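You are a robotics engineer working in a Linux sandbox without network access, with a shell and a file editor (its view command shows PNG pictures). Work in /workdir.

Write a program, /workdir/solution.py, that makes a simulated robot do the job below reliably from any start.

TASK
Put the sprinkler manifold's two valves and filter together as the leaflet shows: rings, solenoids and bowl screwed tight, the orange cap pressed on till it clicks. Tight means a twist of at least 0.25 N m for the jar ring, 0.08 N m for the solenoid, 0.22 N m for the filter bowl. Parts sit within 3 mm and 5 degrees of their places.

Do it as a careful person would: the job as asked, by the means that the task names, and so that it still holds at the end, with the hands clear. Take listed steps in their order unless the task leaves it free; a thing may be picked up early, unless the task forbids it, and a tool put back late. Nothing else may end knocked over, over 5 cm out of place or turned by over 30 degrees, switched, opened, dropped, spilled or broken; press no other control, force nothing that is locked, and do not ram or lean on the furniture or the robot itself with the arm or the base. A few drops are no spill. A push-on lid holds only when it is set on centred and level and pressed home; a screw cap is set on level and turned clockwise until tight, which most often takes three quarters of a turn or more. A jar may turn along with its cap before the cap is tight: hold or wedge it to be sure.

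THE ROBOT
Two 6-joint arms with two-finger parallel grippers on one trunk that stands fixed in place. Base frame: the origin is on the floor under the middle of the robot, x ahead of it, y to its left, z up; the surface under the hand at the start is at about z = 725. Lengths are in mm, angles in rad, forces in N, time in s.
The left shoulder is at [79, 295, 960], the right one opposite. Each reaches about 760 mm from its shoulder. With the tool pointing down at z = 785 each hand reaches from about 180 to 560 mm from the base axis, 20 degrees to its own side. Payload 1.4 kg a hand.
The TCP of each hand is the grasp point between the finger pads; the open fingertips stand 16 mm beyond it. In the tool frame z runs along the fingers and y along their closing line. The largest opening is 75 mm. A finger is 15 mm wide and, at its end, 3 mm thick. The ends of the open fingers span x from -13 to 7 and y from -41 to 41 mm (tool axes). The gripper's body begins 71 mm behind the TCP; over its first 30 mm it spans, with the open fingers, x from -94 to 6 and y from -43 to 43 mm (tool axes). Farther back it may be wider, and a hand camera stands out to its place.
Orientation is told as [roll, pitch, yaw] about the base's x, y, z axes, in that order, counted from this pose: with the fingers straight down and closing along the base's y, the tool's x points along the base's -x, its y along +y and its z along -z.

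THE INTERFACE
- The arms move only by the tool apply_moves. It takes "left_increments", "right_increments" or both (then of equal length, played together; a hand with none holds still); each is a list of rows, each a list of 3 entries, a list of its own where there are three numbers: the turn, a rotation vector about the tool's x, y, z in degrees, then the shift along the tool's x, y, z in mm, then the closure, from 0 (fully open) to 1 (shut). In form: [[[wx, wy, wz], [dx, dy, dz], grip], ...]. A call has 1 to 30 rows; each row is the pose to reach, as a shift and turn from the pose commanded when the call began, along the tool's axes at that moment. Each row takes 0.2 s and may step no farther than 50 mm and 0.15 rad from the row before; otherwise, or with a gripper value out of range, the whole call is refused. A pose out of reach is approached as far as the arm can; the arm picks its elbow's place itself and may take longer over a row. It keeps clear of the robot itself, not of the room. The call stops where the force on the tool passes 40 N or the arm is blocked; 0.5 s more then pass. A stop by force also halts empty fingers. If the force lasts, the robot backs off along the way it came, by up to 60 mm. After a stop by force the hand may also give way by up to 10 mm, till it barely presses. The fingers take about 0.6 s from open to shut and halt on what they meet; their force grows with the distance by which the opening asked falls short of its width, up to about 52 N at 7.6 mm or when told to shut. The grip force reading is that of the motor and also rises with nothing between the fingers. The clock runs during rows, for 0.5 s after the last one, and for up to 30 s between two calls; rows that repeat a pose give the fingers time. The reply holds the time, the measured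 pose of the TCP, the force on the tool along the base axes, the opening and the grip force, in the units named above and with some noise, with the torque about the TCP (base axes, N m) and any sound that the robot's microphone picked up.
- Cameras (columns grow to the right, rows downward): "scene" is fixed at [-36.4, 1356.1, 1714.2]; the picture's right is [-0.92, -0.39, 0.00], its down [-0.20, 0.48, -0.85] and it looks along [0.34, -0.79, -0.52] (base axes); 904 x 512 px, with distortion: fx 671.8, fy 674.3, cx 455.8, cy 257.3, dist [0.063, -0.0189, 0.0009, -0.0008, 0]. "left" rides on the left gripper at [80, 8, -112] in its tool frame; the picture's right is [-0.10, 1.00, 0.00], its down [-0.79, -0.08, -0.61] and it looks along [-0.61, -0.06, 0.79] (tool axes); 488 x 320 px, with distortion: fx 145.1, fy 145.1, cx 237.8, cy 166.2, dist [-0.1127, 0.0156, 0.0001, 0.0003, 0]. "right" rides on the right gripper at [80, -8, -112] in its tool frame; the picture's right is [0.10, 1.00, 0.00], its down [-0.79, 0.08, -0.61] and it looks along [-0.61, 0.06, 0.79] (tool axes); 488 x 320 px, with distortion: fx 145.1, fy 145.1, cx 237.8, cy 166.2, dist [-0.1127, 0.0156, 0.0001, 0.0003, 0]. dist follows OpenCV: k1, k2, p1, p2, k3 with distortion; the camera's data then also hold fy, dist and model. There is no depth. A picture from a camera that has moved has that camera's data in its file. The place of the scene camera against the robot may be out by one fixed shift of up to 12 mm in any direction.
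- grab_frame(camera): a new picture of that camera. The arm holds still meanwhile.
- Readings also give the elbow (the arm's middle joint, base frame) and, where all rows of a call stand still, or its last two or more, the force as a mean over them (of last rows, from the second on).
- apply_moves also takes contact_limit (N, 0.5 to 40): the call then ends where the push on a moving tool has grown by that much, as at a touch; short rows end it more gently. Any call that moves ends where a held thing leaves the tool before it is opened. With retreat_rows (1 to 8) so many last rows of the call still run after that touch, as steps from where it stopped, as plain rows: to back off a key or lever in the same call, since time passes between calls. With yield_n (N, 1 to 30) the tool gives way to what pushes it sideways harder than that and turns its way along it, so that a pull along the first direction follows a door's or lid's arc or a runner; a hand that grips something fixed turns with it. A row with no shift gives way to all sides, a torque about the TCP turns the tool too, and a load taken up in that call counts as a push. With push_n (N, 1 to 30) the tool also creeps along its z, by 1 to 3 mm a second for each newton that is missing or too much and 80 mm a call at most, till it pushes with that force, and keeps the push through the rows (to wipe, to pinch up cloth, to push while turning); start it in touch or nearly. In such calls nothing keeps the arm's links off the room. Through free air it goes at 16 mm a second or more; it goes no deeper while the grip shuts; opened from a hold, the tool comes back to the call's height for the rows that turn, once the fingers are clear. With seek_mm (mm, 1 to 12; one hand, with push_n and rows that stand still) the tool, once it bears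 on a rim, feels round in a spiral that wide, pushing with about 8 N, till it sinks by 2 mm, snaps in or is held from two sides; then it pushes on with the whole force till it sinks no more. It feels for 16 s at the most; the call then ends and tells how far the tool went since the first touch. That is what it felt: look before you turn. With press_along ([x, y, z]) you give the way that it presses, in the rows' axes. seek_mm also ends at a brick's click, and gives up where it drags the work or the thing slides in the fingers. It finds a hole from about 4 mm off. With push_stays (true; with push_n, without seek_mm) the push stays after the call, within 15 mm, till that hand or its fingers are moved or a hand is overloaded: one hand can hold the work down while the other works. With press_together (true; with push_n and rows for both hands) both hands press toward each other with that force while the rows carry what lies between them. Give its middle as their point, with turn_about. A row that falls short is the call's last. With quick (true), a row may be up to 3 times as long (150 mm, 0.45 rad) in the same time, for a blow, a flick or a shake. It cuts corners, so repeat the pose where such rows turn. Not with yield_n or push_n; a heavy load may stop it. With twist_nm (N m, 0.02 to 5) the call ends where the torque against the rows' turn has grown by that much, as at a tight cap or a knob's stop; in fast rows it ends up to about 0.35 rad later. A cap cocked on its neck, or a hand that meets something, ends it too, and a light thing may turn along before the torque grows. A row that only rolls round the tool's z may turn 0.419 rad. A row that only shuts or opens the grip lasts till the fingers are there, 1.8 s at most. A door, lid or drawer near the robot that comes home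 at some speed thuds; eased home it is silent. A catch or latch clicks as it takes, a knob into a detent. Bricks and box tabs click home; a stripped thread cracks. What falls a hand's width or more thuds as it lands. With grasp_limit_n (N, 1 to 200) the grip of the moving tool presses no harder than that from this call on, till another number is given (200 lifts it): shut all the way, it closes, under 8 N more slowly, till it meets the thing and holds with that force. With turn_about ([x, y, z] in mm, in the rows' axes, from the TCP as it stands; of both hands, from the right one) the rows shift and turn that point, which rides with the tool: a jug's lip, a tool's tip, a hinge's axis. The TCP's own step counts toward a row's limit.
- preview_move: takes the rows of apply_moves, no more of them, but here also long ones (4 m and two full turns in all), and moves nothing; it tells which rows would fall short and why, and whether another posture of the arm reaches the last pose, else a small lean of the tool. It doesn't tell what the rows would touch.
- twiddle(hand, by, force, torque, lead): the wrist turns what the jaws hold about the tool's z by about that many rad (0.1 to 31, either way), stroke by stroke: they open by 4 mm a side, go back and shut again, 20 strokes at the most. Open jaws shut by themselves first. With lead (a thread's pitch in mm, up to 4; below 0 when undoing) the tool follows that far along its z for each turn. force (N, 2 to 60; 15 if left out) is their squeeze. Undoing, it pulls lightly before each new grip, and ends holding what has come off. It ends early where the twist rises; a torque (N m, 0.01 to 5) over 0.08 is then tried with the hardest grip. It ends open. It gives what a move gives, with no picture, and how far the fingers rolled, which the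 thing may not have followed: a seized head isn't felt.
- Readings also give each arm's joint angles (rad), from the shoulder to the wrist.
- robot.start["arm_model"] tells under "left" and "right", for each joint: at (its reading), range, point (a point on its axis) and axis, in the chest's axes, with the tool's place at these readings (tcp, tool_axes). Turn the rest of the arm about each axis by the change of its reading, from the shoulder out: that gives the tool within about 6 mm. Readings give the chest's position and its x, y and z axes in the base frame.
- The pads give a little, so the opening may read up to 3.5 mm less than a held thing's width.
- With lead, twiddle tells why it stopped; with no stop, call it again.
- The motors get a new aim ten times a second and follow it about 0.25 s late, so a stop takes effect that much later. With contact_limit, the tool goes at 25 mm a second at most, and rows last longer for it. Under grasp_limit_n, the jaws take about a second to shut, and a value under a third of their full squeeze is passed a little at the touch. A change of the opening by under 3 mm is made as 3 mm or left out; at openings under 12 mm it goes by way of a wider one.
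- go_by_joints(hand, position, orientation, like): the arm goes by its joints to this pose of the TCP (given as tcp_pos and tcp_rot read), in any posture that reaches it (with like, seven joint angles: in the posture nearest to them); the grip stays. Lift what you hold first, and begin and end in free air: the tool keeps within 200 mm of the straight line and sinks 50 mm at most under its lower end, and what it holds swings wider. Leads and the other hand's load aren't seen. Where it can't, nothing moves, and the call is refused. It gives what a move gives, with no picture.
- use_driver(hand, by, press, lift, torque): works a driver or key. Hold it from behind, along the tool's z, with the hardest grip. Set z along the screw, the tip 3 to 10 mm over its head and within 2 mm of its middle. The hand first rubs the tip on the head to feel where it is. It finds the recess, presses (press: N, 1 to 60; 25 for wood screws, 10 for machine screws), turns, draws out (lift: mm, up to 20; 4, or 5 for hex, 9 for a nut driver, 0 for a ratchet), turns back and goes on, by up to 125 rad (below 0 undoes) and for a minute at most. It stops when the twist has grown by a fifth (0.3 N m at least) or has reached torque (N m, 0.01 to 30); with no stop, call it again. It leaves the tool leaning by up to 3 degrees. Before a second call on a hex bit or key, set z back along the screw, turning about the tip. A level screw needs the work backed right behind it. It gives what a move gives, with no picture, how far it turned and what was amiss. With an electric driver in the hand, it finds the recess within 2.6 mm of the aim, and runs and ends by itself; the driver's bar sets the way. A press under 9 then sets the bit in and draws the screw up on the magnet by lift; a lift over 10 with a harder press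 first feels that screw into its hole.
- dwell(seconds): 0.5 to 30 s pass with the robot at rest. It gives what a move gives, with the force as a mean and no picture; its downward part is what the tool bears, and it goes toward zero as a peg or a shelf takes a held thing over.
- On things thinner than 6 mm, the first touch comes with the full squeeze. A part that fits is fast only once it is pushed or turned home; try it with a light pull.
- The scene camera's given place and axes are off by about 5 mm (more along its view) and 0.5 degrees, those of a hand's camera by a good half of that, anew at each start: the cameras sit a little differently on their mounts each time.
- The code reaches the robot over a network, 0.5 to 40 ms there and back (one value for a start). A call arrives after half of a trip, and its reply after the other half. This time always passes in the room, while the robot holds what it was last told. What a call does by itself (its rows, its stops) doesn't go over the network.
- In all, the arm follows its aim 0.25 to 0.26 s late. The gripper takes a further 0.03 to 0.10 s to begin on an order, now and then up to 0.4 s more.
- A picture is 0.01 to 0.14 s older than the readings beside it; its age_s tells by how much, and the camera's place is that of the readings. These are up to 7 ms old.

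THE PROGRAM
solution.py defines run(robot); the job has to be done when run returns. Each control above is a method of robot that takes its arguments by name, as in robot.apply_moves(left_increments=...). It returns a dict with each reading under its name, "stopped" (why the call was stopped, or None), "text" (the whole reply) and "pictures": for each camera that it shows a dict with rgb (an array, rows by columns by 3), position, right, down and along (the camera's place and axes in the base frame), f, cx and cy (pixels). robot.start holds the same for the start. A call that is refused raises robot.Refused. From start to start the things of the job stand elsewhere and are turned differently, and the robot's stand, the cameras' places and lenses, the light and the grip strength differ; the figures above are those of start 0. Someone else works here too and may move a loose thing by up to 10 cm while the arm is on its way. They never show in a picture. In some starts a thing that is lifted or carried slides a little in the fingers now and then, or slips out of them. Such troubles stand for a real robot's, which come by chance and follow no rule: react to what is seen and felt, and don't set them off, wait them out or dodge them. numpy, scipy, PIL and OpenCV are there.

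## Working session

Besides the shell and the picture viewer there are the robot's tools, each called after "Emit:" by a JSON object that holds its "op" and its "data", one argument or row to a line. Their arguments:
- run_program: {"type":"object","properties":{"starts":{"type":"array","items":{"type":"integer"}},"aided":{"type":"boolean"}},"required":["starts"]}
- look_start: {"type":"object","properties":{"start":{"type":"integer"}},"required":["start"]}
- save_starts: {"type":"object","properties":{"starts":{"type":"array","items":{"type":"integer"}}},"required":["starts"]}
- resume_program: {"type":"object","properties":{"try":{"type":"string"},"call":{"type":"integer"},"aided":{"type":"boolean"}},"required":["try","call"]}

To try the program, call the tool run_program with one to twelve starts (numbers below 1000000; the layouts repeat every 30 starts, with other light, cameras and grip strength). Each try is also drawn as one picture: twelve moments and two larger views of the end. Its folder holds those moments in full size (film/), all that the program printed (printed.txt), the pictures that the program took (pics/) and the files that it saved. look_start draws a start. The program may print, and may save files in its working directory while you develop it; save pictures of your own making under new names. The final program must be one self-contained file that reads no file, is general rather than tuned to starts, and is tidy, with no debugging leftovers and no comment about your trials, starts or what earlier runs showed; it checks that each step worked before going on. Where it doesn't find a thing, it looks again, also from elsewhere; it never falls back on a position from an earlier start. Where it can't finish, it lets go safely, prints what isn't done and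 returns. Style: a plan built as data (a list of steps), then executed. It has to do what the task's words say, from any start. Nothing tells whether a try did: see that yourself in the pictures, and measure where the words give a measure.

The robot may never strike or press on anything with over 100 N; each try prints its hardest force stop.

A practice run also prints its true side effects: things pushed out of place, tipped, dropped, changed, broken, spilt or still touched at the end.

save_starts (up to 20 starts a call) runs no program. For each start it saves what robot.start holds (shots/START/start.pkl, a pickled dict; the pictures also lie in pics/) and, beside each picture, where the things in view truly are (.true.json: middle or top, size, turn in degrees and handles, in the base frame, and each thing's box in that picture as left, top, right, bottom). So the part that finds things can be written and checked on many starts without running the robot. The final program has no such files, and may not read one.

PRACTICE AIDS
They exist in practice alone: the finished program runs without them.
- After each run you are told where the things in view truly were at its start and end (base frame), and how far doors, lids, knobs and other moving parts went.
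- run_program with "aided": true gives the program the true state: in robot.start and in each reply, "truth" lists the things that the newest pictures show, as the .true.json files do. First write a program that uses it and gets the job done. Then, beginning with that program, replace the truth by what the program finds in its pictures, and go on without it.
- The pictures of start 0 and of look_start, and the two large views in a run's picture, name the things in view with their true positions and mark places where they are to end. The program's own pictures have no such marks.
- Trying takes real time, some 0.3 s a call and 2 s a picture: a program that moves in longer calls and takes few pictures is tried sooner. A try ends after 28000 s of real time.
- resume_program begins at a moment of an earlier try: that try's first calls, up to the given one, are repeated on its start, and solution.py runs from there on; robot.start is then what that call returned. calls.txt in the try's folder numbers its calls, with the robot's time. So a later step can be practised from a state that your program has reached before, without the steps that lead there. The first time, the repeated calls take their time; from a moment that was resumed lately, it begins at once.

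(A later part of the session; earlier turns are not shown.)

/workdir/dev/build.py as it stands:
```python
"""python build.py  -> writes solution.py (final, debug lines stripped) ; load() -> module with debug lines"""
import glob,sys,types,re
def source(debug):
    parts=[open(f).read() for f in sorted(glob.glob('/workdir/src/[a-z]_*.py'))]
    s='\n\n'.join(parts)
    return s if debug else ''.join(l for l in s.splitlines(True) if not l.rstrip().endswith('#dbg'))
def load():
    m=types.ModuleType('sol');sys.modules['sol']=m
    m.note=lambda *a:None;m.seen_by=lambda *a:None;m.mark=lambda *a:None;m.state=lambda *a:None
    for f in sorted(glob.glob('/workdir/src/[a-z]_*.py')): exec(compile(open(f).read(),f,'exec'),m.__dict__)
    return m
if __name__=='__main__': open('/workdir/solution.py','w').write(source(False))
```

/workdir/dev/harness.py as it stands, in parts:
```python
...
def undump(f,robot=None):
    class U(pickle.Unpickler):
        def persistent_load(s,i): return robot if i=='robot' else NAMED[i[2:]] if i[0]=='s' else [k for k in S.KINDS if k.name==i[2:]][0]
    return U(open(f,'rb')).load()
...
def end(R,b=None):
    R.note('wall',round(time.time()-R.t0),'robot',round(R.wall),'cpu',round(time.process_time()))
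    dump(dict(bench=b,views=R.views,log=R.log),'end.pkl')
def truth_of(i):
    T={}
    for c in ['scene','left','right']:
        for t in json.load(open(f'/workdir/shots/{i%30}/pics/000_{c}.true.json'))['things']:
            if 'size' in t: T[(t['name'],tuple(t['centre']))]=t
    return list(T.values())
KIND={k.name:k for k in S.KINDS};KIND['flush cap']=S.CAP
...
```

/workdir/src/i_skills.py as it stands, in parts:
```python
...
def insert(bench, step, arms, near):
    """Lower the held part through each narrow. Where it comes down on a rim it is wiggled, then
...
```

Emit:
{"op": "run_program", "data": {
  "starts": [1,3,4,7,8,10,11,14,16,20,21,23],
  "aided": true
}}

```text
start 1: the program ran to its end; ended at 74 s after 60 calls; force stops 0; side effects: irr gasket is still touched; picture: runs/013_start1/film.png
truly, at the start (base frame, mm): diaphragm middle [510.0, 177.0, 750.0], turned -90.0 degrees; spring middle [518.0, -202.0, 746.0], turned -132.0 degrees; bonnet middle [398.0, 66.0, 748.0], turned -178.0 degrees; plunger middle [427.0, -62.0, 740.0], turned -23.0 degrees; diaphragm middle [425.0, 180.0, 738.0], turned 83.0 degrees; spring middle [470.0, 17.0, 746.0], turned -84.0 degrees; bonnet middle [603.0, 103.0, 760.0], turned -19.0 degrees; plunger middle [415.0, -101.0, 740.0], turned 35.0 degrees; gasket middle [582.0, -312.0, 747.0], turned -90.0 degrees; filter screen middle [563.0, -370.0, 772.0], turned 2.0 degrees; jar ring middle [711.0, 214.0, 744.0], turned 170.0 degrees; solenoid middle [419.0, -152.0, 738.0], turned 147.0 degrees; jar ring middle [678.0, 96.0, 746.0], turned -90.0 degrees; solenoid middle [406.0, -347.0, 738.0], turned -166.0 degrees; filter bowl middle [688.0, -369.0, 759.0], turned -79.0 degrees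; flush cap middle [471.0, -349.0, 744.0], turned -135.0 degrees
truly, at the end (base frame, mm): diaphragm middle [510.0, 177.0, 750.0], turned -90.0 degrees; spring middle [518.0, -202.0, 746.0], turned -132.0 degrees; bonnet middle [398.0, 66.0, 748.0], turned -178.0 degrees; plunger middle [427.0, -62.0, 740.0], turned -23.0 degrees; diaphragm middle [425.0, 180.0, 738.0], turned 83.0 degrees; spring middle [470.0, 17.0, 746.0], turned -84.0 degrees; bonnet middle [603.0, 103.0, 760.0], turned -19.0 degrees; plunger middle [415.0, -101.0, 740.0], turned 35.0 degrees; gasket middle [576.0, -303.0, 748.0], turned -95.0 degrees; filter screen middle [563.0, -370.0, 772.0], turned 2.0 degrees; jar ring middle [711.0, 214.0, 744.0], turned 170.0 degrees; solenoid middle [419.0, -152.0, 738.0], turned 147.0 degrees; jar ring middle [678.0, 96.0, 746.0], turned -90.0 degrees; solenoid middle [406.0, -347.0, 738.0], turned -166.0 degrees; filter bowl middle [686.0, -370.0, 759.0], turned -132.0 degrees; flush cap middle [471.0, -349.0, 744.0], turned -135.0 degrees

start 3: the program ran to its end; ended at 67 s after 58 calls; force stops 0; side effects: irr board is still touched; irr gasket is still touched; picture: runs/013_start3/film.png
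truly, at the start (base frame, mm): diaphragm middle [379.0, 219.0, 738.0], turned -36.0 degrees; spring middle [494.0, -141.0, 746.0], turned -97.0 degrees; bonnet middle [353.0, 134.0, 748.0], turned -159.0 degrees; plunger middle [348.0, -140.0, 740.0], turned 28.0 degrees; diaphragm middle [453.0, 223.0, 750.0], turned -179.0 degrees; spring middle [390.0, 43.0, 732.0], turned -90.0 degrees; bonnet middle [560.0, 154.0, 760.0], turned -94.0 degrees; plunger middle [366.0, -40.0, 740.0], turned 114.0 degrees; gasket middle [532.0, -262.0, 747.0], turned -90.0 degrees; filter screen middle [563.0, -320.0, 772.0], turned -150.0 degrees; jar ring middle [628.0, 232.0, 746.0], turned -90.0 degrees; solenoid middle [421.0, -125.0, 750.0], turned -163.0 degrees; jar ring middle [628.0, 146.0, 746.0], turned -90.0 degrees; solenoid middle [458.0, -300.0, 750.0], turned 0.0 degrees; filter bowl middle [654.0, -354.0, 759.0], turned -103.0 degrees; flush cap middle [367.0, -200.0, 732.0], turned -35.0 degrees
truly, at the end (base frame, mm): diaphragm middle [379.0, 219.0, 738.0], turned -36.0 degrees; spring middle [494.0, -141.0, 746.0], turned -97.0 degrees; bonnet middle [353.0, 134.0, 748.0], turned -159.0 degrees; plunger middle [348.0, -140.0, 740.0], turned 28.0 degrees; diaphragm middle [453.0, 223.0, 750.0], turned -179.0 degrees; spring middle [390.0, 43.0, 732.0], turned -90.0 degrees; bonnet middle [560.0, 154.0, 760.0], turned -94.0 degrees; plunger middle [366.0, -40.0, 740.0], turned 114.0 degrees; gasket middle [533.0, -263.0, 752.0], turned -86.0 degrees; filter screen middle [563.0, -320.0, 772.0], turned -150.0 degrees; solenoid middle [421.0, -127.0, 750.0], turned -79.0 degrees; solenoid middle [459.0, -298.0, 750.0], turned 66.0 degrees; filter bowl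 middle [648.0, -354.0, 758.0], turned -170.0 degrees; flush cap middle [367.0, -200.0, 732.0], turned -35.0 degrees; sprinkler manifold middle [585.0, -50.0, 762.0], turned -90.0 degrees; manifold board middle [540.0, -50.0, 738.0], turned -90.0 degrees

start 4: the program ran to its end; ended at 73 s after 60 calls; force stops 0; side effects: irr gasket is still touched; picture: runs/013_start4/film.png
truly, at the start (base frame, mm): diaphragm middle [386.0, 131.0, 740.0], turned 83.0 degrees; spring middle [381.0, -140.0, 734.0], turned -122.0 degrees; bonnet middle [368.0, 200.0, 748.0], turned 1.0 degrees; plunger middle [492.0, -221.0, 752.0], turned 2.0 degrees; diaphragm middle [547.0, 199.0, 750.0], turned 124.0 degrees; spring middle [381.0, -16.0, 734.0], turned 101.0 degrees; bonnet middle [554.0, 123.0, 760.0], turned 125.0 degrees; plunger middle [367.0, -74.0, 740.0], turned -9.0 degrees; gasket middle [532.0, -312.0, 747.0], turned -90.0 degrees; filter screen middle [490.0, -381.0, 772.0], turned -171.0 degrees; jar ring middle [628.0, 182.0, 746.0], turned -90.0 degrees; solenoid middle [379.0, -162.0, 741.0], turned 114.0 degrees; jar ring middle [628.0, 96.0, 746.0], turned -90.0 degrees; solenoid middle [379.0, -242.0, 738.0], turned 167.0 degrees; filter bowl middle [647.0, -400.0, 759.0], turned -107.0 degrees; flush cap middle [347.0, -312.0, 732.0], turned 110.0 degrees
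truly, at the end (base frame, mm): diaphragm middle [386.0, 131.0, 740.0], turned 83.0 degrees; spring middle [381.0, -140.0, 734.0], turned -122.0 degrees; bonnet middle [368.0, 200.0, 748.0], turned 1.0 degrees; plunger middle [492.0, -221.0, 752.0], turned 2.0 degrees; diaphragm middle [547.0, 199.0, 750.0], turned 124.0 degrees; spring middle [381.0, -16.0, 734.0], turned 101.0 degrees; bonnet middle [554.0, 123.0, 760.0], turned 125.0 degrees; plunger middle [367.0, -74.0, 740.0], turned -9.0 degrees; gasket middle [535.0, -298.0, 748.0], turned -94.0 degrees; filter screen middle [490.0, -381.0, 772.0], turned -171.0 degrees; jar ring middle [628.0, 182.0, 746.0], turned -90.0 degrees; solenoid middle [379.0, -162.0, 741.0], turned 114.0 degrees; jar ring middle [628.0, 96.0, 746.0], turned -90.0 degrees; solenoid middle [379.0, -242.0, 738.0], turned 167.0 degrees; filter bowl middle [642.0, -400.0, 759.0], turned -171.0 degrees; flush cap middle [347.0, -312.0, 732.0], turned 110.0 degrees

start 7: the program ran to its end; ended at 68 s after 60 calls; force stops 0; side effects: irr board is still touched; irr gasket is still touched; picture: runs/013_start7/film.png
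truly, at the start (base frame, mm): diaphragm middle [372.0, 209.0, 738.0], turned 92.0 degrees; spring middle [352.0, 110.0, 734.0], turned -113.0 degrees; bonnet middle [530.0, 330.0, 760.0], turned -90.0 degrees; plunger middle [474.0, -33.0, 752.0], turned 59.0 degrees; diaphragm middle [343.0, 284.0, 738.0], turned 17.0 degrees; spring middle [501.0, -33.0, 746.0], turned 110.0 degrees; bonnet middle [530.0, 254.0, 760.0], turned -90.0 degrees; plunger middle [502.0, -108.0, 752.0], turned -171.0 degrees; gasket middle [532.0, -162.0, 747.0], turned -90.0 degrees; filter screen middle [491.0, -237.0, 772.0], turned -27.0 degrees; jar ring middle [632.0, 364.0, 746.0], turned -73.0 degrees; solenoid middle [371.0, 80.0, 738.0], turned 179.0 degrees; jar ring middle [628.0, 246.0, 746.0], turned -90.0 degrees; solenoid middle [434.0, -69.0, 750.0], turned -62.0 degrees; filter bowl middle [614.0, -187.0, 759.0], turned 72.0 degrees; flush cap middle [420.0, -287.0, 737.0], turned 3.0 degrees
truly, at the end (base frame, mm): diaphragm middle [372.0, 209.0, 738.0], turned 92.0 degrees; spring middle [352.0, 110.0, 734.0], turned -113.0 degrees; bonnet middle [530.0, 330.0, 760.0], turned -90.0 degrees; plunger middle [474.0, -33.0, 752.0], turned 59.0 degrees; spring middle [501.0, -33.0, 746.0], turned 110.0 degrees; bonnet middle [530.0, 254.0, 760.0], turned -90.0 degrees; plunger middle [502.0, -108.0, 752.0], turned -171.0 degrees; gasket middle [529.0, -162.0, 757.0], turned 76.0 degrees; filter screen middle [491.0, -237.0, 772.0], turned -27.0 degrees; jar ring middle [632.0, 364.0, 746.0], turned -73.0 degrees; solenoid middle [371.0, 80.0, 738.0], turned 179.0 degrees; jar ring middle [628.0, 246.0, 746.0], turned -90.0 degrees; solenoid middle [435.0, -71.0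, 750.0], turned -66.0 degrees; filter bowl middle [616.0, -187.0, 759.0], turned 21.0 degrees; flush cap middle [420.0, -287.0, 737.0], turned 3.0 degrees; sprinkler manifold middle [585.0, 50.0, 762.0], turned -90.0 degrees

start 8: the program ran to its end; ended at 66 s after 59 calls; force stops 0; side effects: irr board is still touched; irr gasket is still touched; picture: runs/013_start8/film.png
truly, at the start (base frame, mm): diaphragm middle [416.0, 299.0, 738.0], turned 155.0 degrees; spring middle [455.0, -43.0, 746.0], turned -108.0 degrees; bonnet middle [421.0, 194.0, 748.0], turned -147.0 degrees; plunger middle [423.0, 124.0, 729.0], turned 67.0 degrees; diaphragm middle [521.0, 291.0, 750.0], turned 167.0 degrees; spring middle [392.0, 93.0, 734.0], turned 77.0 degrees; bonnet middle [580.0, 254.0, 760.0], turned -90.0 degrees; plunger middle [467.0, 6.0, 752.0], turned -14.0 degrees; gasket middle [582.0, -162.0, 747.0], turned -90.0 degrees; filter screen middle [745.0, -228.0, 760.0], turned -129.0 degrees; jar ring middle [531.0, 366.0, 746.0], turned 7.0 degrees; solenoid middle [537.0, -83.0, 750.0], turned -14.0 degrees; jar ring middle [678.0, 246.0, 746.0], turned -90.0 degrees; solenoid middle [458.0, -232.0, 750.0], turned -90.0 degrees; filter bowl middle [618.0, -256.0, 756.0], turned -164.0 degrees; flush cap middle [507.0, -152.0, 744.0], turned 127.0 degrees
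truly, at the end (base frame, mm): diaphragm middle [416.0, 299.0, 738.0], turned 155.0 degrees; spring middle [455.0, -43.0, 746.0], turned -108.0 degrees; bonnet middle [421.0, 194.0, 748.0], turned -147.0 degrees; plunger middle [423.0, 124.0, 729.0], turned 67.0 degrees; spring middle [392.0, 93.0, 734.0], turned 77.0 degrees; bonnet middle [580.0, 254.0, 760.0], turned -90.0 degrees; plunger middle [467.0, 6.0, 752.0], turned -14.0 degrees; gasket middle [582.0, -162.0, 752.0], turned -97.0 degrees; filter screen middle [745.0, -228.0, 760.0], turned -129.0 degrees; jar ring middle [531.0, 366.0, 746.0], turned 7.0 degrees; solenoid middle [537.0, -83.0, 750.0], turned -14.0 degrees; jar ring middle [678.0, 246.0, 746.0], turned -90.0 degrees; solenoid middle [458.0, -232.0, 750.0], turned -90.0 degrees; filter bowl middle [618.0, -256.0, 756.0], turned -164.0 degrees; flush cap middle [507.0, -152.0, 744.0], turned 127.0 degrees; manifold board middle [590.0, 50.0, 738.0], turned -90.0 degrees

start 10: the program ran to its end; ended at 68 s after 60 calls; force stops 0; side effects: irr board is still touched; picture: runs/013_start10/film.png
truly, at the start (base frame, mm): diaphragm middle [424.0, 273.0, 750.0], turned 176.0 degrees; spring middle [369.0, 129.0, 734.0], turned -114.0 degrees; bonnet middle [377.0, 198.0, 748.0], turned 81.0 degrees; plunger middle [408.0, -24.0, 752.0], turned -172.0 degrees; diaphragm middle [466.0, 213.0, 750.0], turned -98.0 degrees; spring middle [385.0, 81.0, 734.0], turned 38.0 degrees; bonnet middle [556.0, 205.0, 760.0], turned 81.0 degrees; plunger middle [508.0, -153.0, 752.0], turned 103.0 degrees; gasket middle [532.0, -212.0, 747.0], turned -90.0 degrees; filter screen middle [668.0, -304.0, 772.0], turned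 -65.0 degrees; jar ring middle [628.0, 282.0, 746.0], turned -90.0 degrees; solenoid middle [369.0, -26.0, 738.0], turned 123.0 degrees; jar ring middle [628.0, 196.0, 746.0], turned -90.0 degrees; solenoid middle [359.0, -257.0, 738.0], turned 160.0 degrees; filter bowl middle [582.0, -288.0, 759.0], turned 160.0 degrees; flush cap middle [369.0, -314.0, 732.0], turned 10.0 degrees
truly, at the end (base frame, mm): diaphragm middle [424.0, 273.0, 750.0], turned 175.0 degrees; spring middle [369.0, 129.0, 734.0], turned -114.0 degrees; bonnet middle [377.0, 198.0, 748.0], turned 81.0 degrees; plunger middle [408.0, -24.0, 752.0], turned -172.0 degrees; diaphragm middle [466.0, 213.0, 750.0], turned -98.0 degrees; spring middle [385.0, 81.0, 734.0], turned 38.0 degrees; bonnet middle [556.0, 205.0, 760.0], turned 80.0 degrees; plunger middle [508.0, -152.0, 752.0], turned 102.0 degrees; gasket middle [595.0, -180.0, 739.0], turned -18.0 degrees; filter screen middle [668.0, -304.0, 772.0], turned -65.0 degrees; jar ring middle [628.0, 282.0, 746.0], turned -90.0 degrees; solenoid middle [369.0, -26.0, 738.0], turned 123.0 degrees; jar ring middle [628.0, 196.0, 746.0], turned -90.0 degrees; solenoid middle [359.0, -257.0, 738.0], turned 160.0 degrees; filter bowl middle [582.0, -288.0, 759.0], turned 163.0 degrees; flush cap middle [369.0, -314.0, 732.0], turned 10.0 degrees

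start 11: the program ran to its end; ended at 69 s after 58 calls; force stops 0; side effects: irr gasket is still touched; picture: runs/013_start11/film.png
truly, at the start (base frame, mm): diaphragm middle [389.0, 330.0, 745.0], turned -161.0 degrees; spring middle [413.0, 146.0, 746.0], turned -55.0 degrees; bonnet middle [511.0, 340.0, 760.0], turned -117.0 degrees; plunger middle [366.0, 49.0, 740.0], turned 93.0 degrees; diaphragm middle [369.0, 262.0, 738.0], turned -121.0 degrees; spring middle [382.0, 77.0, 734.0], turned 165.0 degrees; bonnet middle [548.0, 264.0, 760.0], turned -115.0 degrees; plunger middle [368.0, 1.0, 740.0], turned -60.0 degrees; gasket middle [532.0, -162.0, 747.0], turned -90.0 degrees; filter screen middle [484.0, -240.0, 772.0], turned 28.0 degrees; jar ring middle [641.0, 333.0, 746.0], turned -144.0 degrees; solenoid middle [480.0, -41.0, 750.0], turned -67.0 degrees; jar ring middle [628.0, 246.0, 746.0], turned -90.0 degrees; solenoid middle [362.0, -221.0, 738.0], turned -83.0 degrees; filter bowl middle [638.0, -268.0, 756.0], turned -23.0 degrees; flush cap middle [346.0, -111.0, 732.0], turned -155.0 degrees
truly, at the end (base frame, mm): diaphragm middle [389.0, 330.0, 744.0], turned -161.0 degrees; plunger middle [366.0, 49.0, 740.0], turned 93.0 degrees; spring middle [382.0, 77.0, 734.0], turned 165.0 degrees; bonnet middle [548.0, 264.0, 760.0], turned -115.0 degrees; plunger middle [368.0, 1.0, 740.0], turned -60.0 degrees; gasket middle [542.0, -149.0, 748.0], turned -120.0 degrees; filter screen middle [484.0, -240.0, 772.0], turned 28.0 degrees; jar ring middle [641.0, 333.0, 746.0], turned -144.0 degrees; solenoid middle [480.0, -41.0, 750.0], turned -67.0 degrees; jar ring middle [628.0, 246.0, 746.0], turned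 -90.0 degrees; solenoid middle [362.0, -221.0, 738.0], turned -83.0 degrees; filter bowl middle [638.0, -268.0, 756.0], turned -23.0 degrees; flush cap middle [346.0, -111.0, 732.0], turned -155.0 degrees; manifold board middle [540.0, 50.0, 738.0], turned -90.0 degrees; sprinkler manifold middle [585.0, 50.0, 762.0], turned -90.0 degrees; folded teal t-shirt middle [526.0, -427.0, 777.0], turned -90.0 degrees

start 14: the program ran to its end; ended at 74 s after 58 calls; force stops 0; side effects: irr gasket is still touched; picture: runs/013_start14/film.png
truly, at the start (base frame, mm): diaphragm middle [490.0, 230.0, 750.0], turned -90.0 degrees; spring middle [434.0, -100.0, 734.0], turned -24.0 degrees; bonnet middle [418.0, 249.0, 748.0], turned -8.0 degrees; plunger middle [400.0, -19.0, 740.0], turned -56.0 degrees; diaphragm middle [436.0, 124.0, 740.0], turned 76.0 degrees; spring middle [537.0, -137.0, 746.0], turned 100.0 degrees; bonnet middle [580.0, 154.0, 760.0], turned -90.0 degrees; plunger middle [481.0, -108.0, 752.0], turned 90.0 degrees; gasket middle [582.0, -262.0, 747.0], turned -90.0 degrees; filter screen middle [548.0, -322.0, 772.0], turned 141.0 degrees; jar ring middle [622.0, 240.0, 746.0], turned 62.0 degrees; solenoid middle [412.0, 31.0, 738.0], turned -123.0 degrees; jar ring middle [678.0, 146.0, 746.0], turned -90.0 degrees; solenoid middle [429.0, -339.0, 738.0], turned 173.0 degrees; filter bowl middle [672.0, -324.0, 759.0], turned 107.0 degrees; flush cap middle [414.0, -212.0, 732.0], turned -10.0 degrees
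truly, at the end (base frame, mm): diaphragm middle [490.0, 230.0, 750.0], turned -90.0 degrees; spring middle [434.0, -100.0, 734.0], turned -24.0 degrees; bonnet middle [418.0, 249.0, 748.0], turned -8.0 degrees; plunger middle [400.0, -19.0, 740.0], turned -56.0 degrees; diaphragm middle [436.0, 124.0, 740.0], turned 76.0 degrees; spring middle [537.0, -137.0, 746.0], turned 100.0 degrees; bonnet middle [580.0, 154.0, 760.0], turned -90.0 degrees; plunger middle [481.0, -108.0, 752.0], turned 90.0 degrees; gasket middle [568.0, -254.0, 748.0], turned -63.0 degrees; filter screen middle [548.0, -322.0, 772.0], turned 141.0 degrees; jar ring middle [622.0, 240.0, 746.0], turned 62.0 degrees; solenoid middle [412.0, 31.0, 738.0], turned -123.0 degrees; jar ring middle [678.0, 146.0, 746.0], turned -90.0 degrees; solenoid middle [429.0, -339.0, 738.0], turned 173.0 degrees; filter bowl middle [672.0, -324.0, 759.0], turned 106.0 degrees; flush cap middle [414.0, -212.0, 732.0], turned -10.0 degrees

start 16: the program ran to its end; ended at 71 s after 59 calls; force stops 0; side effects: irr board is still touched; irr gasket is still touched; picture: runs/013_start16/film.png
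truly, at the start (base frame, mm): diaphragm middle [350.0, 138.0, 738.0], turned 65.0 degrees; spring middle [351.0, -126.0, 734.0], turned -116.0 degrees; bonnet middle [530.0, 180.0, 760.0], turned -90.0 degrees; plunger middle [341.0, -189.0, 740.0], turned -160.0 degrees; diaphragm middle [453.0, 165.0, 750.0], turned 137.0 degrees; spring middle [411.0, -21.0, 746.0], turned -148.0 degrees; bonnet middle [530.0, 104.0, 760.0], turned -90.0 degrees; plunger middle [364.0, -162.0, 740.0], turned -17.0 degrees; gasket middle [532.0, -312.0, 747.0], turned -90.0 degrees; filter screen middle [729.0, -387.0, 738.0], turned 94.0 degrees; jar ring middle [628.0, 182.0, 746.0], turned -90.0 degrees; solenoid middle [378.0, -91.0, 738.0], turned -3.0 degrees; jar ring middle [628.0, 96.0, 746.0], turned -90.0 degrees; solenoid middle [357.0, -373.0, 738.0], turned -125.0 degrees; filter bowl middle [628.0, -340.0, 782.0], turned -90.0 degrees; flush cap middle [463.0, -274.0, 744.0], turned -111.0 degrees
truly, at the end (base frame, mm): diaphragm middle [350.0, 138.0, 738.0], turned 65.0 degrees; spring middle [351.0, -126.0, 734.0], turned -116.0 degrees; bonnet middle [529.0, 182.0, 760.0], turned -91.0 degrees; plunger middle [341.0, -189.0, 740.0], turned -160.0 degrees; diaphragm middle [452.0, 168.0, 750.0], turned 136.0 degrees; bonnet middle [528.0, 106.0, 760.0], turned -91.0 degrees; plunger middle [364.0, -162.0, 740.0], turned -17.0 degrees; gasket middle [510.0, -310.0, 748.0], turned -80.0 degrees; filter screen middle [729.0, -387.0, 738.0], turned 94.0 degrees; jar ring middle [627.0, 182.0, 746.0], turned -91.0 degrees; solenoid middle [378.0, -91.0, 738.0], turned -3.0 degrees; jar ring middle [626.0, 96.0, 746.0], turned -91.0 degrees; solenoid middle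 [357.0, -373.0, 738.0], turned -125.0 degrees; filter bowl middle [619.0, -340.0, 782.0], turned -91.0 degrees; flush cap middle [455.0, -271.0, 744.0], turned -112.0 degrees; sprinkler manifold middle [579.0, -99.0, 762.0], turned -91.0 degrees

start 20: the program ran to its end; ended at 71 s after 60 calls; force stops 0; side effects: irr gasket is still touched; picture: runs/013_start20/film.png
truly, at the start (base frame, mm): diaphragm middle [461.0, 256.0, 750.0], turned -3.0 degrees; spring middle [375.0, 130.0, 732.0], turned 91.0 degrees; bonnet middle [436.0, 336.0, 760.0], turned 93.0 degrees; plunger middle [387.0, 148.0, 740.0], turned 8.0 degrees; diaphragm middle [373.0, 288.0, 738.0], turned -84.0 degrees; spring middle [344.0, 83.0, 734.0], turned 43.0 degrees; bonnet middle [530.0, 254.0, 760.0], turned -90.0 degrees; plunger middle [415.0, 174.0, 752.0], turned 166.0 degrees; gasket middle [532.0, -162.0, 747.0], turned -90.0 degrees; filter screen middle [477.0, -259.0, 772.0], turned 29.0 degrees; jar ring middle [645.0, 363.0, 746.0], turned -173.0 degrees; solenoid middle [346.0, 27.0, 738.0], turned 172.0 degrees; jar ring middle [628.0, 246.0, 746.0], turned -90.0 degrees; solenoid middle [335.0, -167.0, 738.0], turned -99.0 degrees; filter bowl middle [623.0, -217.0, 759.0], turned 9.0 degrees; flush cap middle [366.0, -239.0, 732.0], turned 127.0 degrees
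truly, at the end (base frame, mm): diaphragm middle [461.0, 256.0, 750.0], turned -3.0 degrees; spring middle [375.0, 130.0, 732.0], turned 91.0 degrees; bonnet middle [436.0, 336.0, 760.0], turned 93.0 degrees; plunger middle [387.0, 148.0, 740.0], turned 8.0 degrees; diaphragm middle [373.0, 288.0, 738.0], turned -84.0 degrees; spring middle [344.0, 83.0, 734.0], turned 43.0 degrees; bonnet middle [530.0, 254.0, 760.0], turned -90.0 degrees; plunger middle [415.0, 174.0, 752.0], turned 166.0 degrees; gasket middle [533.0, -137.0, 755.0], turned -87.0 degrees; filter screen middle [477.0, -259.0, 772.0], turned 29.0 degrees; jar ring middle [645.0, 363.0, 746.0], turned -173.0 degrees; solenoid middle [346.0, 27.0, 738.0], turned 172.0 degrees; jar ring middle [628.0, 246.0, 746.0], turned -90.0 degrees; solenoid middle [335.0, -167.0, 738.0], turned -99.0 degrees; filter bowl middle [623.0, -215.0, 759.0], turned 61.0 degrees; flush cap middle [366.0, -239.0, 732.0], turned 127.0 degrees

start 21: the program ran to its end; ended at 62 s after 58 calls; force stops 0; side effects: none; picture: runs/013_start21/film.png
truly, at the start (base frame, mm): diaphragm middle [458.0, 247.0, 750.0], turned 12.0 degrees; spring middle [424.0, 28.0, 746.0], turned 7.0 degrees; bonnet middle [381.0, 135.0, 754.0], turned -142.0 degrees; plunger middle [341.0, 27.0, 740.0], turned -145.0 degrees; diaphragm middle [367.0, 220.0, 738.0], turned 127.0 degrees; spring middle [386.0, -127.0, 734.0], turned -115.0 degrees; bonnet middle [530.0, 154.0, 760.0], turned -90.0 degrees; gasket middle [532.0, -262.0, 747.0], turned -90.0 degrees; filter screen middle [535.0, -366.0, 772.0], turned 162.0 degrees; jar ring middle [610.0, 265.0, 746.0], turned 141.0 degrees; solenoid middle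 [384.0, -49.0, 744.0], turned -140.0 degrees; jar ring middle [628.0, 146.0, 746.0], turned -90.0 degrees; solenoid middle [357.0, -239.0, 738.0], turned -114.0 degrees; filter bowl middle [636.0, -311.0, 759.0], turned 56.0 degrees; flush cap middle [366.0, -180.0, 732.0], turned -155.0 degrees; folded teal t-shirt middle [526.0, -527.0, 777.0], turned -90.0 degrees
truly, at the end (base frame, mm): diaphragm middle [458.0, 247.0, 750.0], turned 12.0 degrees; spring middle [424.0, 28.0, 746.0], turned 7.0 degrees; bonnet middle [381.0, 135.0, 754.0], turned -142.0 degrees; plunger middle [341.0, 27.0, 740.0], turned -145.0 degrees; diaphragm middle [367.0, 220.0, 738.0], turned 127.0 degrees; spring middle [386.0, -127.0, 734.0], turned -115.0 degrees; bonnet middle [530.0, 154.0, 760.0], turned -90.0 degrees; plunger middle [463.0, -138.0, 752.0], turned 171.0 degrees; gasket middle [533.0, -261.0, 747.0], turned -90.0 degrees; filter screen middle [535.0, -366.0, 772.0], turned 162.0 degrees; jar ring middle [610.0, 265.0, 746.0], turned 141.0 degrees; solenoid middle [384.0, -49.0, 744.0], turned -140.0 degrees; jar ring middle [628.0, 146.0, 746.0], turned -90.0 degrees; solenoid middle [357.0, -239.0, 738.0], turned -114.0 degrees; filter bowl middle [636.0, -311.0, 759.0], turned 56.0 degrees; flush cap middle [366.0, -180.0, 732.0], turned -155.0 degrees

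start 23: the program ran to its end; ended at 70 s after 60 calls; force stops 0; side effects: irr gasket is still touched; picture: runs/013_start23/film.png
truly, at the start (base frame, mm): diaphragm middle [377.0, 197.0, 738.0], turned -35.0 degrees; spring middle [412.0, -58.0, 746.0], turned -140.0 degrees; bonnet middle [461.0, 188.0, 760.0], turned 90.0 degrees; plunger middle [482.0, -192.0, 752.0], turned -143.0 degrees; diaphragm middle [361.0, 115.0, 738.0], turned -100.0 degrees; spring middle [370.0, -60.0, 734.0], turned -121.0 degrees; bonnet middle [530.0, 104.0, 760.0], turned -90.0 degrees; plunger middle [372.0, 14.0, 740.0], turned 115.0 degrees; gasket middle [532.0, -312.0, 747.0], turned -90.0 degrees; filter screen middle [560.0, -401.0, 772.0], turned -89.0 degrees; jar ring middle [615.0, 187.0, 746.0], turned 38.0 degrees; solenoid middle [414.0, -115.0, 750.0], turned 42.0 degrees; jar ring middle [628.0, 96.0, 746.0], turned -90.0 degrees; solenoid middle [371.0, -367.0, 738.0], turned 89.0 degrees; filter bowl middle [623.0, -378.0, 759.0], turned 49.0 degrees; flush cap middle [387.0, -308.0, 737.0], turned -88.0 degrees
truly, at the end (base frame, mm): diaphragm middle [377.0, 197.0, 738.0], turned -35.0 degrees; spring middle [412.0, -58.0, 746.0], turned -140.0 degrees; bonnet middle [461.0, 188.0, 760.0], turned 90.0 degrees; plunger middle [482.0, -192.0, 752.0], turned -143.0 degrees; diaphragm middle [361.0, 115.0, 738.0], turned -100.0 degrees; bonnet middle [530.0, 104.0, 760.0], turned -90.0 degrees; plunger middle [372.0, 14.0, 740.0], turned 115.0 degrees; gasket middle [535.0, -311.0, 751.0], turned -98.0 degrees; filter screen middle [560.0, -401.0, 772.0], turned -89.0 degrees; jar ring middle [615.0, 187.0, 746.0],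 turned 38.0 degrees; solenoid middle [414.0, -115.0, 750.0], turned 42.0 degrees; jar ring middle [628.0, 96.0, 746.0], turned -90.0 degrees; solenoid middle [371.0, -367.0, 738.0], turned 89.0 degrees; filter bowl middle [623.0, -378.0, 759.0], turned 48.0 degrees; flush cap middle [387.0, -308.0, 737.0], turned -88.0 degrees; manifold board middle [540.0, -100.0, 738.0], turned -90.0 degrees
```

```bash
cd /workdir; for s in 1 3 4 7 8 10 11 14 16 20 21 23; do echo "== $s $(grep -E ' grip ' runs/013_start$s/trace.txt | cut -c1-40)"; grep -E " G |Error|Trouble" runs/013_start$s/trace.txt | sed -E 's/\[\(\[//; s/, \[50.0, 50.0, 4.0\]\)\]//; s/\.0([],])/\1/g; s/ +/ /g' | awk '{printf "%s %s%s%s t%s o%s f%s | ", $3,$4,$5,$6,$7,$8,$9} END{print ""}'; done
```

```text
== 1 32 grip 40 20 6.2
open 582,-312,747], t0 o63.0 f0.1 | shut 581,-311,747], t0 o49.3 f5.6 | 2 581,-311,747], t0 o49.3 f5.2 | 4 582,-311,749], t0 o48.6 f1.4 | 6 582,-311,749], t0 o49.3 f5.0 | 9 582,-311,750], t0 o49.3 f5.0 | 14 576,-303,748], t21 o26.9 f0.0 | 
== 3 32 grip -30 20 6.4
open 532,-262,747], t0 o63.0 f0.1 | shut 532,-261,747], t0 o49.1 f6.5 | 2 532,-261,747], t0 o49.1 f6.2 | 4 532,-262,748], t0 o49.1 f5.8 | 6 532,-262,750], t0 o49.1 f6.1 | 9 533,-263,752], t0 o39.6 f6.4 | 14 533,-263,752], t0 o39.5 f4.2 | 
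== 4 32 grip 0 20 7.0
open 532,-312,747], t0 o63.0 f0.1 | shut 532,-311,748], t0 o49.5 f6.6 | 2 532,-311,748], t0 o49.5 f6.5 | 4 531,-311,749], t0 o49.5 f6.4 | 6 531,-312,750], t0 o49.2 f4.8 | 9 532,-311,749], t5 o49.1 f6.8 | 14 534,-299,748], t21 o18.7 f0.0 | 
== 7 32 grip 0 20 7.0
open 532,-162,747], t0 o63.0 f0.0 | shut 532,-161,747], t0 o49.3 f12.8 | 2 532,-161,747], t0 o49.3 f12.6 | 4 532,-161,748], t0 o49.3 f12.4 | 6 532,-162,750], t0 o48.6 f9.6 | 9 529,-162,757], t169 o40.0 f7.8 | 14 529,-162,757], t169 o40.0 f7.9 | 
== 8 32 grip 0 20 7.0
open 582,-162,747], t0 o63.0 f0.1 | shut 582,-161,747], t1 o49.0 f22.7 | 2 582,-161,747], t1 o49.0 f22.4 | 4 582,-161,748], t1 o49.0 f22.6 | 6 582,-161,750], t3 o47.3 f32.4 | 9 582,-162,752], t0 o39.8 f21.8 | 14 582,-162,752], t0 o39.8 f22.2 | 
== 10 32 grip 0 20 7.0
open 532,-212,747], t0 o63.1 f0.1 | shut 532,-211,747], t0 o49.0 f60.1 | 2 532,-211,747], t0 o49.0 f60.1 | 4 532,-211,747], t0 o49.0 f60.0 | 6 596,-180,739], t180 o44.3 f59.2 | 9 595,-180,739], t180 o39.3 f59.0 | 14 595,-180,739], t180 o39.3 f58.7 | 
== 11 32 grip 0 20 7.0
open 532,-162,747], t0 o63.0 f0.1 | shut 532,-161,747], t0 o49.5 f7.0 | 2 532,-161,749], t0 o49.5 f6.4 | 4 531,-161,749], t2 o49.5 f6.9 | 6 532,-161,749], t4 o49.5 f7.5 | 9 534,-158,748], t20 o39.6 f23.4 | 14 541,-150,748], t21 o25.8 f0.0 | 
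== 14 32 grip 20 20 6.6
open 582,-262,747], t0 o63.0 f0.1 | shut 582,-262,747], t0 o49.5 f5.9 | 2 583,-262,750], t2 o49.2 f5.2 | 4 581,-263,749], t3 o49.5 f8.5 | 6 582,-262,749], t2 o49.2 f8.0 | 9 581,-262,748], t1 o49.2 f8.1 | 14 568,-254,748], t21 o20.5 f0.1 | 
== 16 32 grip 0 20 7.0
open 532,-312,747], t0 o63.0 f0.0 | shut 532,-311,747], t0 o48.9 f22.0 | 2 532,-311,749], t0 o48.9 f21.7 | 4 518,-312,748], t21 o44.7 f24.1 | 6 519,-312,748], t21 o44.7 f23.8 | 9 519,-312,748], t21 o44.7 f23.9 | 14 510,-310,748], t21 o44.7 f23.7 | 
== 20 32 grip 0 20 7.0
open 532,-162,747], t0 o63.0 f0.1 | shut 532,-161,748], t1 o49.5 f7.0 | 2 533,-161,749], t1 o49.5 f6.4 | 4 532,-161,749], t1 o49.5 f6.3 | 6 533,-161,750], t1 o49.4 f5.9 | 9 531,-146,748], t21 o18.2 f0.0 | 14 533,-137,755], t6 o4.1 f18.0 | 
== 21 32 grip 0 20 7.0
open 532,-262,747], t0 o62.9 f0.0 | shut 533,-262,748], t0 o49.2 f12.7 | 2 533,-262,748], t0 o49.2 f13.1 | 4 533,-262,750], t0 o49.2 f12.7 | 6 533,-262,750], t0 o48.8 f10.0 | 9 532,-262,747], t0 o50.0 f0.1 | 14 533,-261,747], t0 o50.0 f0.0 | 
== 23 32 grip 0 20 7.0
open 532,-312,747], t0 o63.0 f0.2 | shut 532,-311,747], t0 o49.4 f8.3 | 2 532,-311,747], t0 o49.4 f8.6 | 4 532,-311,748], t0 o49.4 f8.4 | 6 532,-311,750], t2 o48.4 f2.7 | 9 532,-311,751], t3 o49.2 f7.0 | 14 534,-310,750], t3 o48.1 f0.3 | 
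```

```bash
cd /workdir; python - <<'E'
import cv2,numpy as np
def tiles(s):
    im=cv2.imread(f'runs/013_start{s}/g.jpg');h,w=im.shape[:2]
    return [im[i:i+300,j:j+300] for i in range(0,h,300) for j in range(0,w,300)]
rows=[]
for s in (3,8,23,1):
    T=tiles(s);print(len(T))
    rows.append(np.hstack([T[k] for k in (0,2,8,10,12,13)]))
cv2.imwrite('tmp/a.png',np.vstack(rows))
E
```

```text
16
16
16
16
```

View /workdir/tmp/a.png

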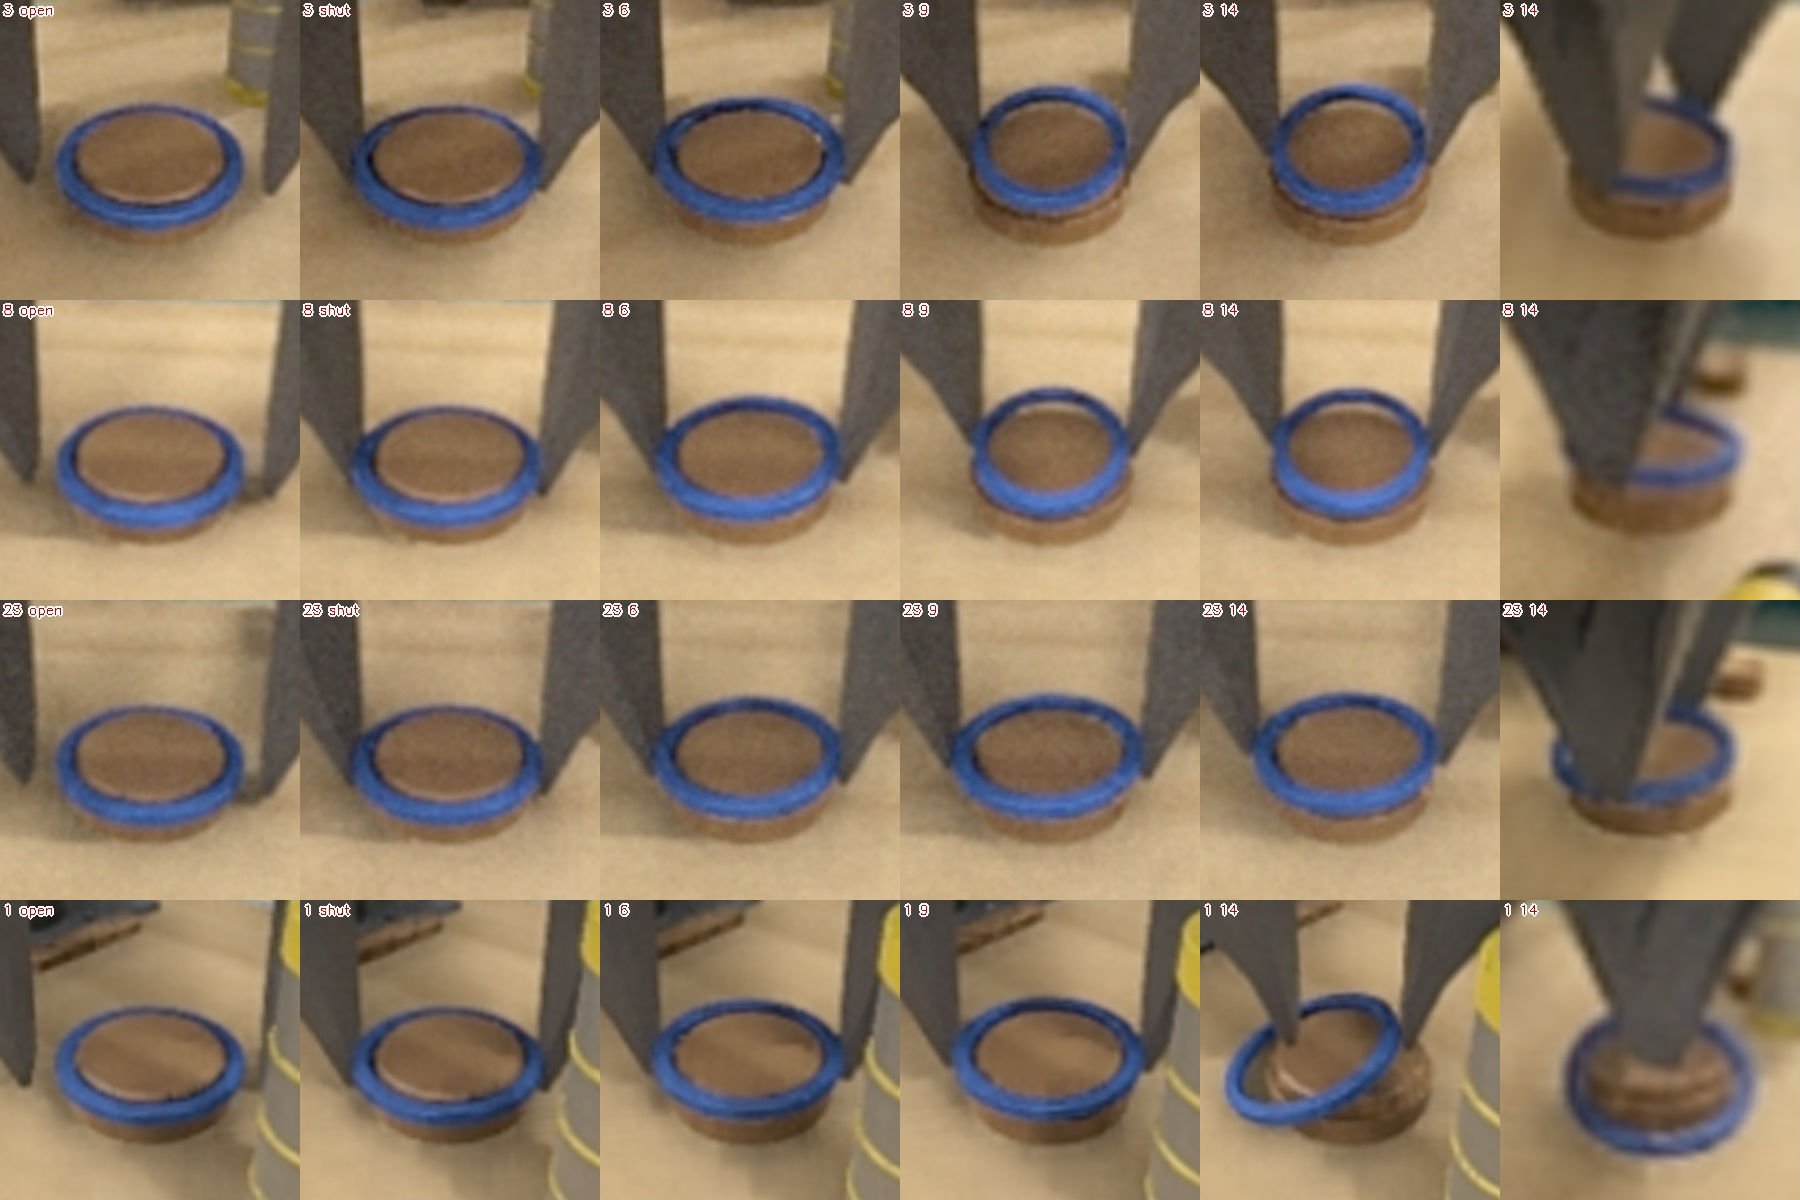

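```bash
cd /workdir; python - <<'E'
import json,glob,collections
D=collections.defaultdict(list)
for i in range(30):
    T={}
    for f in glob.glob(f'shots/{i}/pics/*.true.json'):
        for t in json.load(open(f))['things']: T[t['name']]=t
    g=T['gasket']['centre']
    for n,t in T.items():
        if n in('diaphragm','spring','bonnet','plunger','gasket','filter screen','jar ring','solenoid','filter bowl','flush cap'): continue
        c=t.get('centre') or t.get('top') or [0,0,0]
        D[n].append((i,[c[0]-g[0]-8,c[1]-g[1]-212,c[2]],t.get('size'),t.get('yaw'),t.get('foot_top_z')))
for n,v in D.items(): print(n,len(v),v[:4])
E
python - <<'E'
import sys;sys.path.insert(0,'/workdir/dev')
from harness import *
import glob,collections
D=collections.defaultdict(dict)
for f in glob.glob('/workdir/runs/01[23]_start*/end.pkl'):
    n=int(f.split('start')[1].split('/')[0]);g=[t for t in truth_of(n) if t['name']=='gasket'][0]['centre']
    for r in undump(f)['log'][:32]:
        for t in r.get('truth') or []:
            if t['name'] not in KIND:
                c=t.get('centre') or [0,0,0];D[t['name']][n]=([c[0]-g[0]-8,c[1]-g[1]-212,c[2]],t.get('size'),t.get('yaw'),t.get('foot_top_z'))
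for n,v in D.items(): print(n,len(v),list(v.items())[:4])
E
```

```text
yellow towel 1 [(13, [-45.0, 492.0, 749.0], None, None, None)]
folded teal t-shirt 2 [(21, [-14.0, -477.0, 777.0], [215.0, 244.0, 21.0], -90.0, [766.0, 787.0]), (28, [-14.0, -477.0, 777.0], [215.0, 244.0, 21.0], -90.0, [766.0, 787.0])]
manifold board 8 [(23, ([0.0, 0.0, 738.0], [650.0, 280.0, 26.0], -90.0, [725.0, 751.0])), (22, ([0.0, 0.0, 738.0], [650.0, 280.0, 26.0], -90.0, [725.0, 751.0])), (21, ([0.0, 0.0, 738.0], [650.0, 280.0, 26.0], -90.0, [725.0, 751.0])), (13, ([0.0, 0.0, 738.0], [650.0, 280.0, 26.0], -90.0, [725.0, 751.0]))]
sprinkler manifold 8 [(23, ([45.0, 0.0, 762.0], [244.0, 114.0, 51.0], -90.0, [737.0, 788.0])), (22, ([45.0, 0.0, 762.0], [244.0, 114.0, 51.0], -90.0, [737.0, 788.0])), (21, ([45.0, 0.0, 762.0], [244.0, 114.0, 51.0], -90.0, [737.0, 788.0])), (13, ([45.0, 0.0, 762.0], [244.0, 114.0, 51.0], -90.0, [737.0, 788.0]))]
yellow towel 6 [(23, ([-46.0, 492.0, 749.0], None, None, None)), (21, ([-46.0, 492.0, 749.0], None, None, None)), (13, ([-45.0, 492.0, 749.0], None, None, None)), (20, ([-46.0, 492.0, 749.0], None, None, None))]
folded teal t-shirt 7 [(23, ([-14.0, -477.0, 777.0], [215.0, 244.0, 21.0], -90.0, [766.0, 787.0])), (21, ([-14.0, -477.0, 777.0], [215.0, 244.0, 21.0], -90.0, [766.0, 787.0])), (13, ([-14.0, -477.0, 777.0], [215.0, 244.0, 21.0], -90.0, [766.0, 787.0])), (20, ([-9.0, -482.0, 756.0], [215.0, 244.0, 21.0], -89.0, [744.0, 768.0]))]
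```

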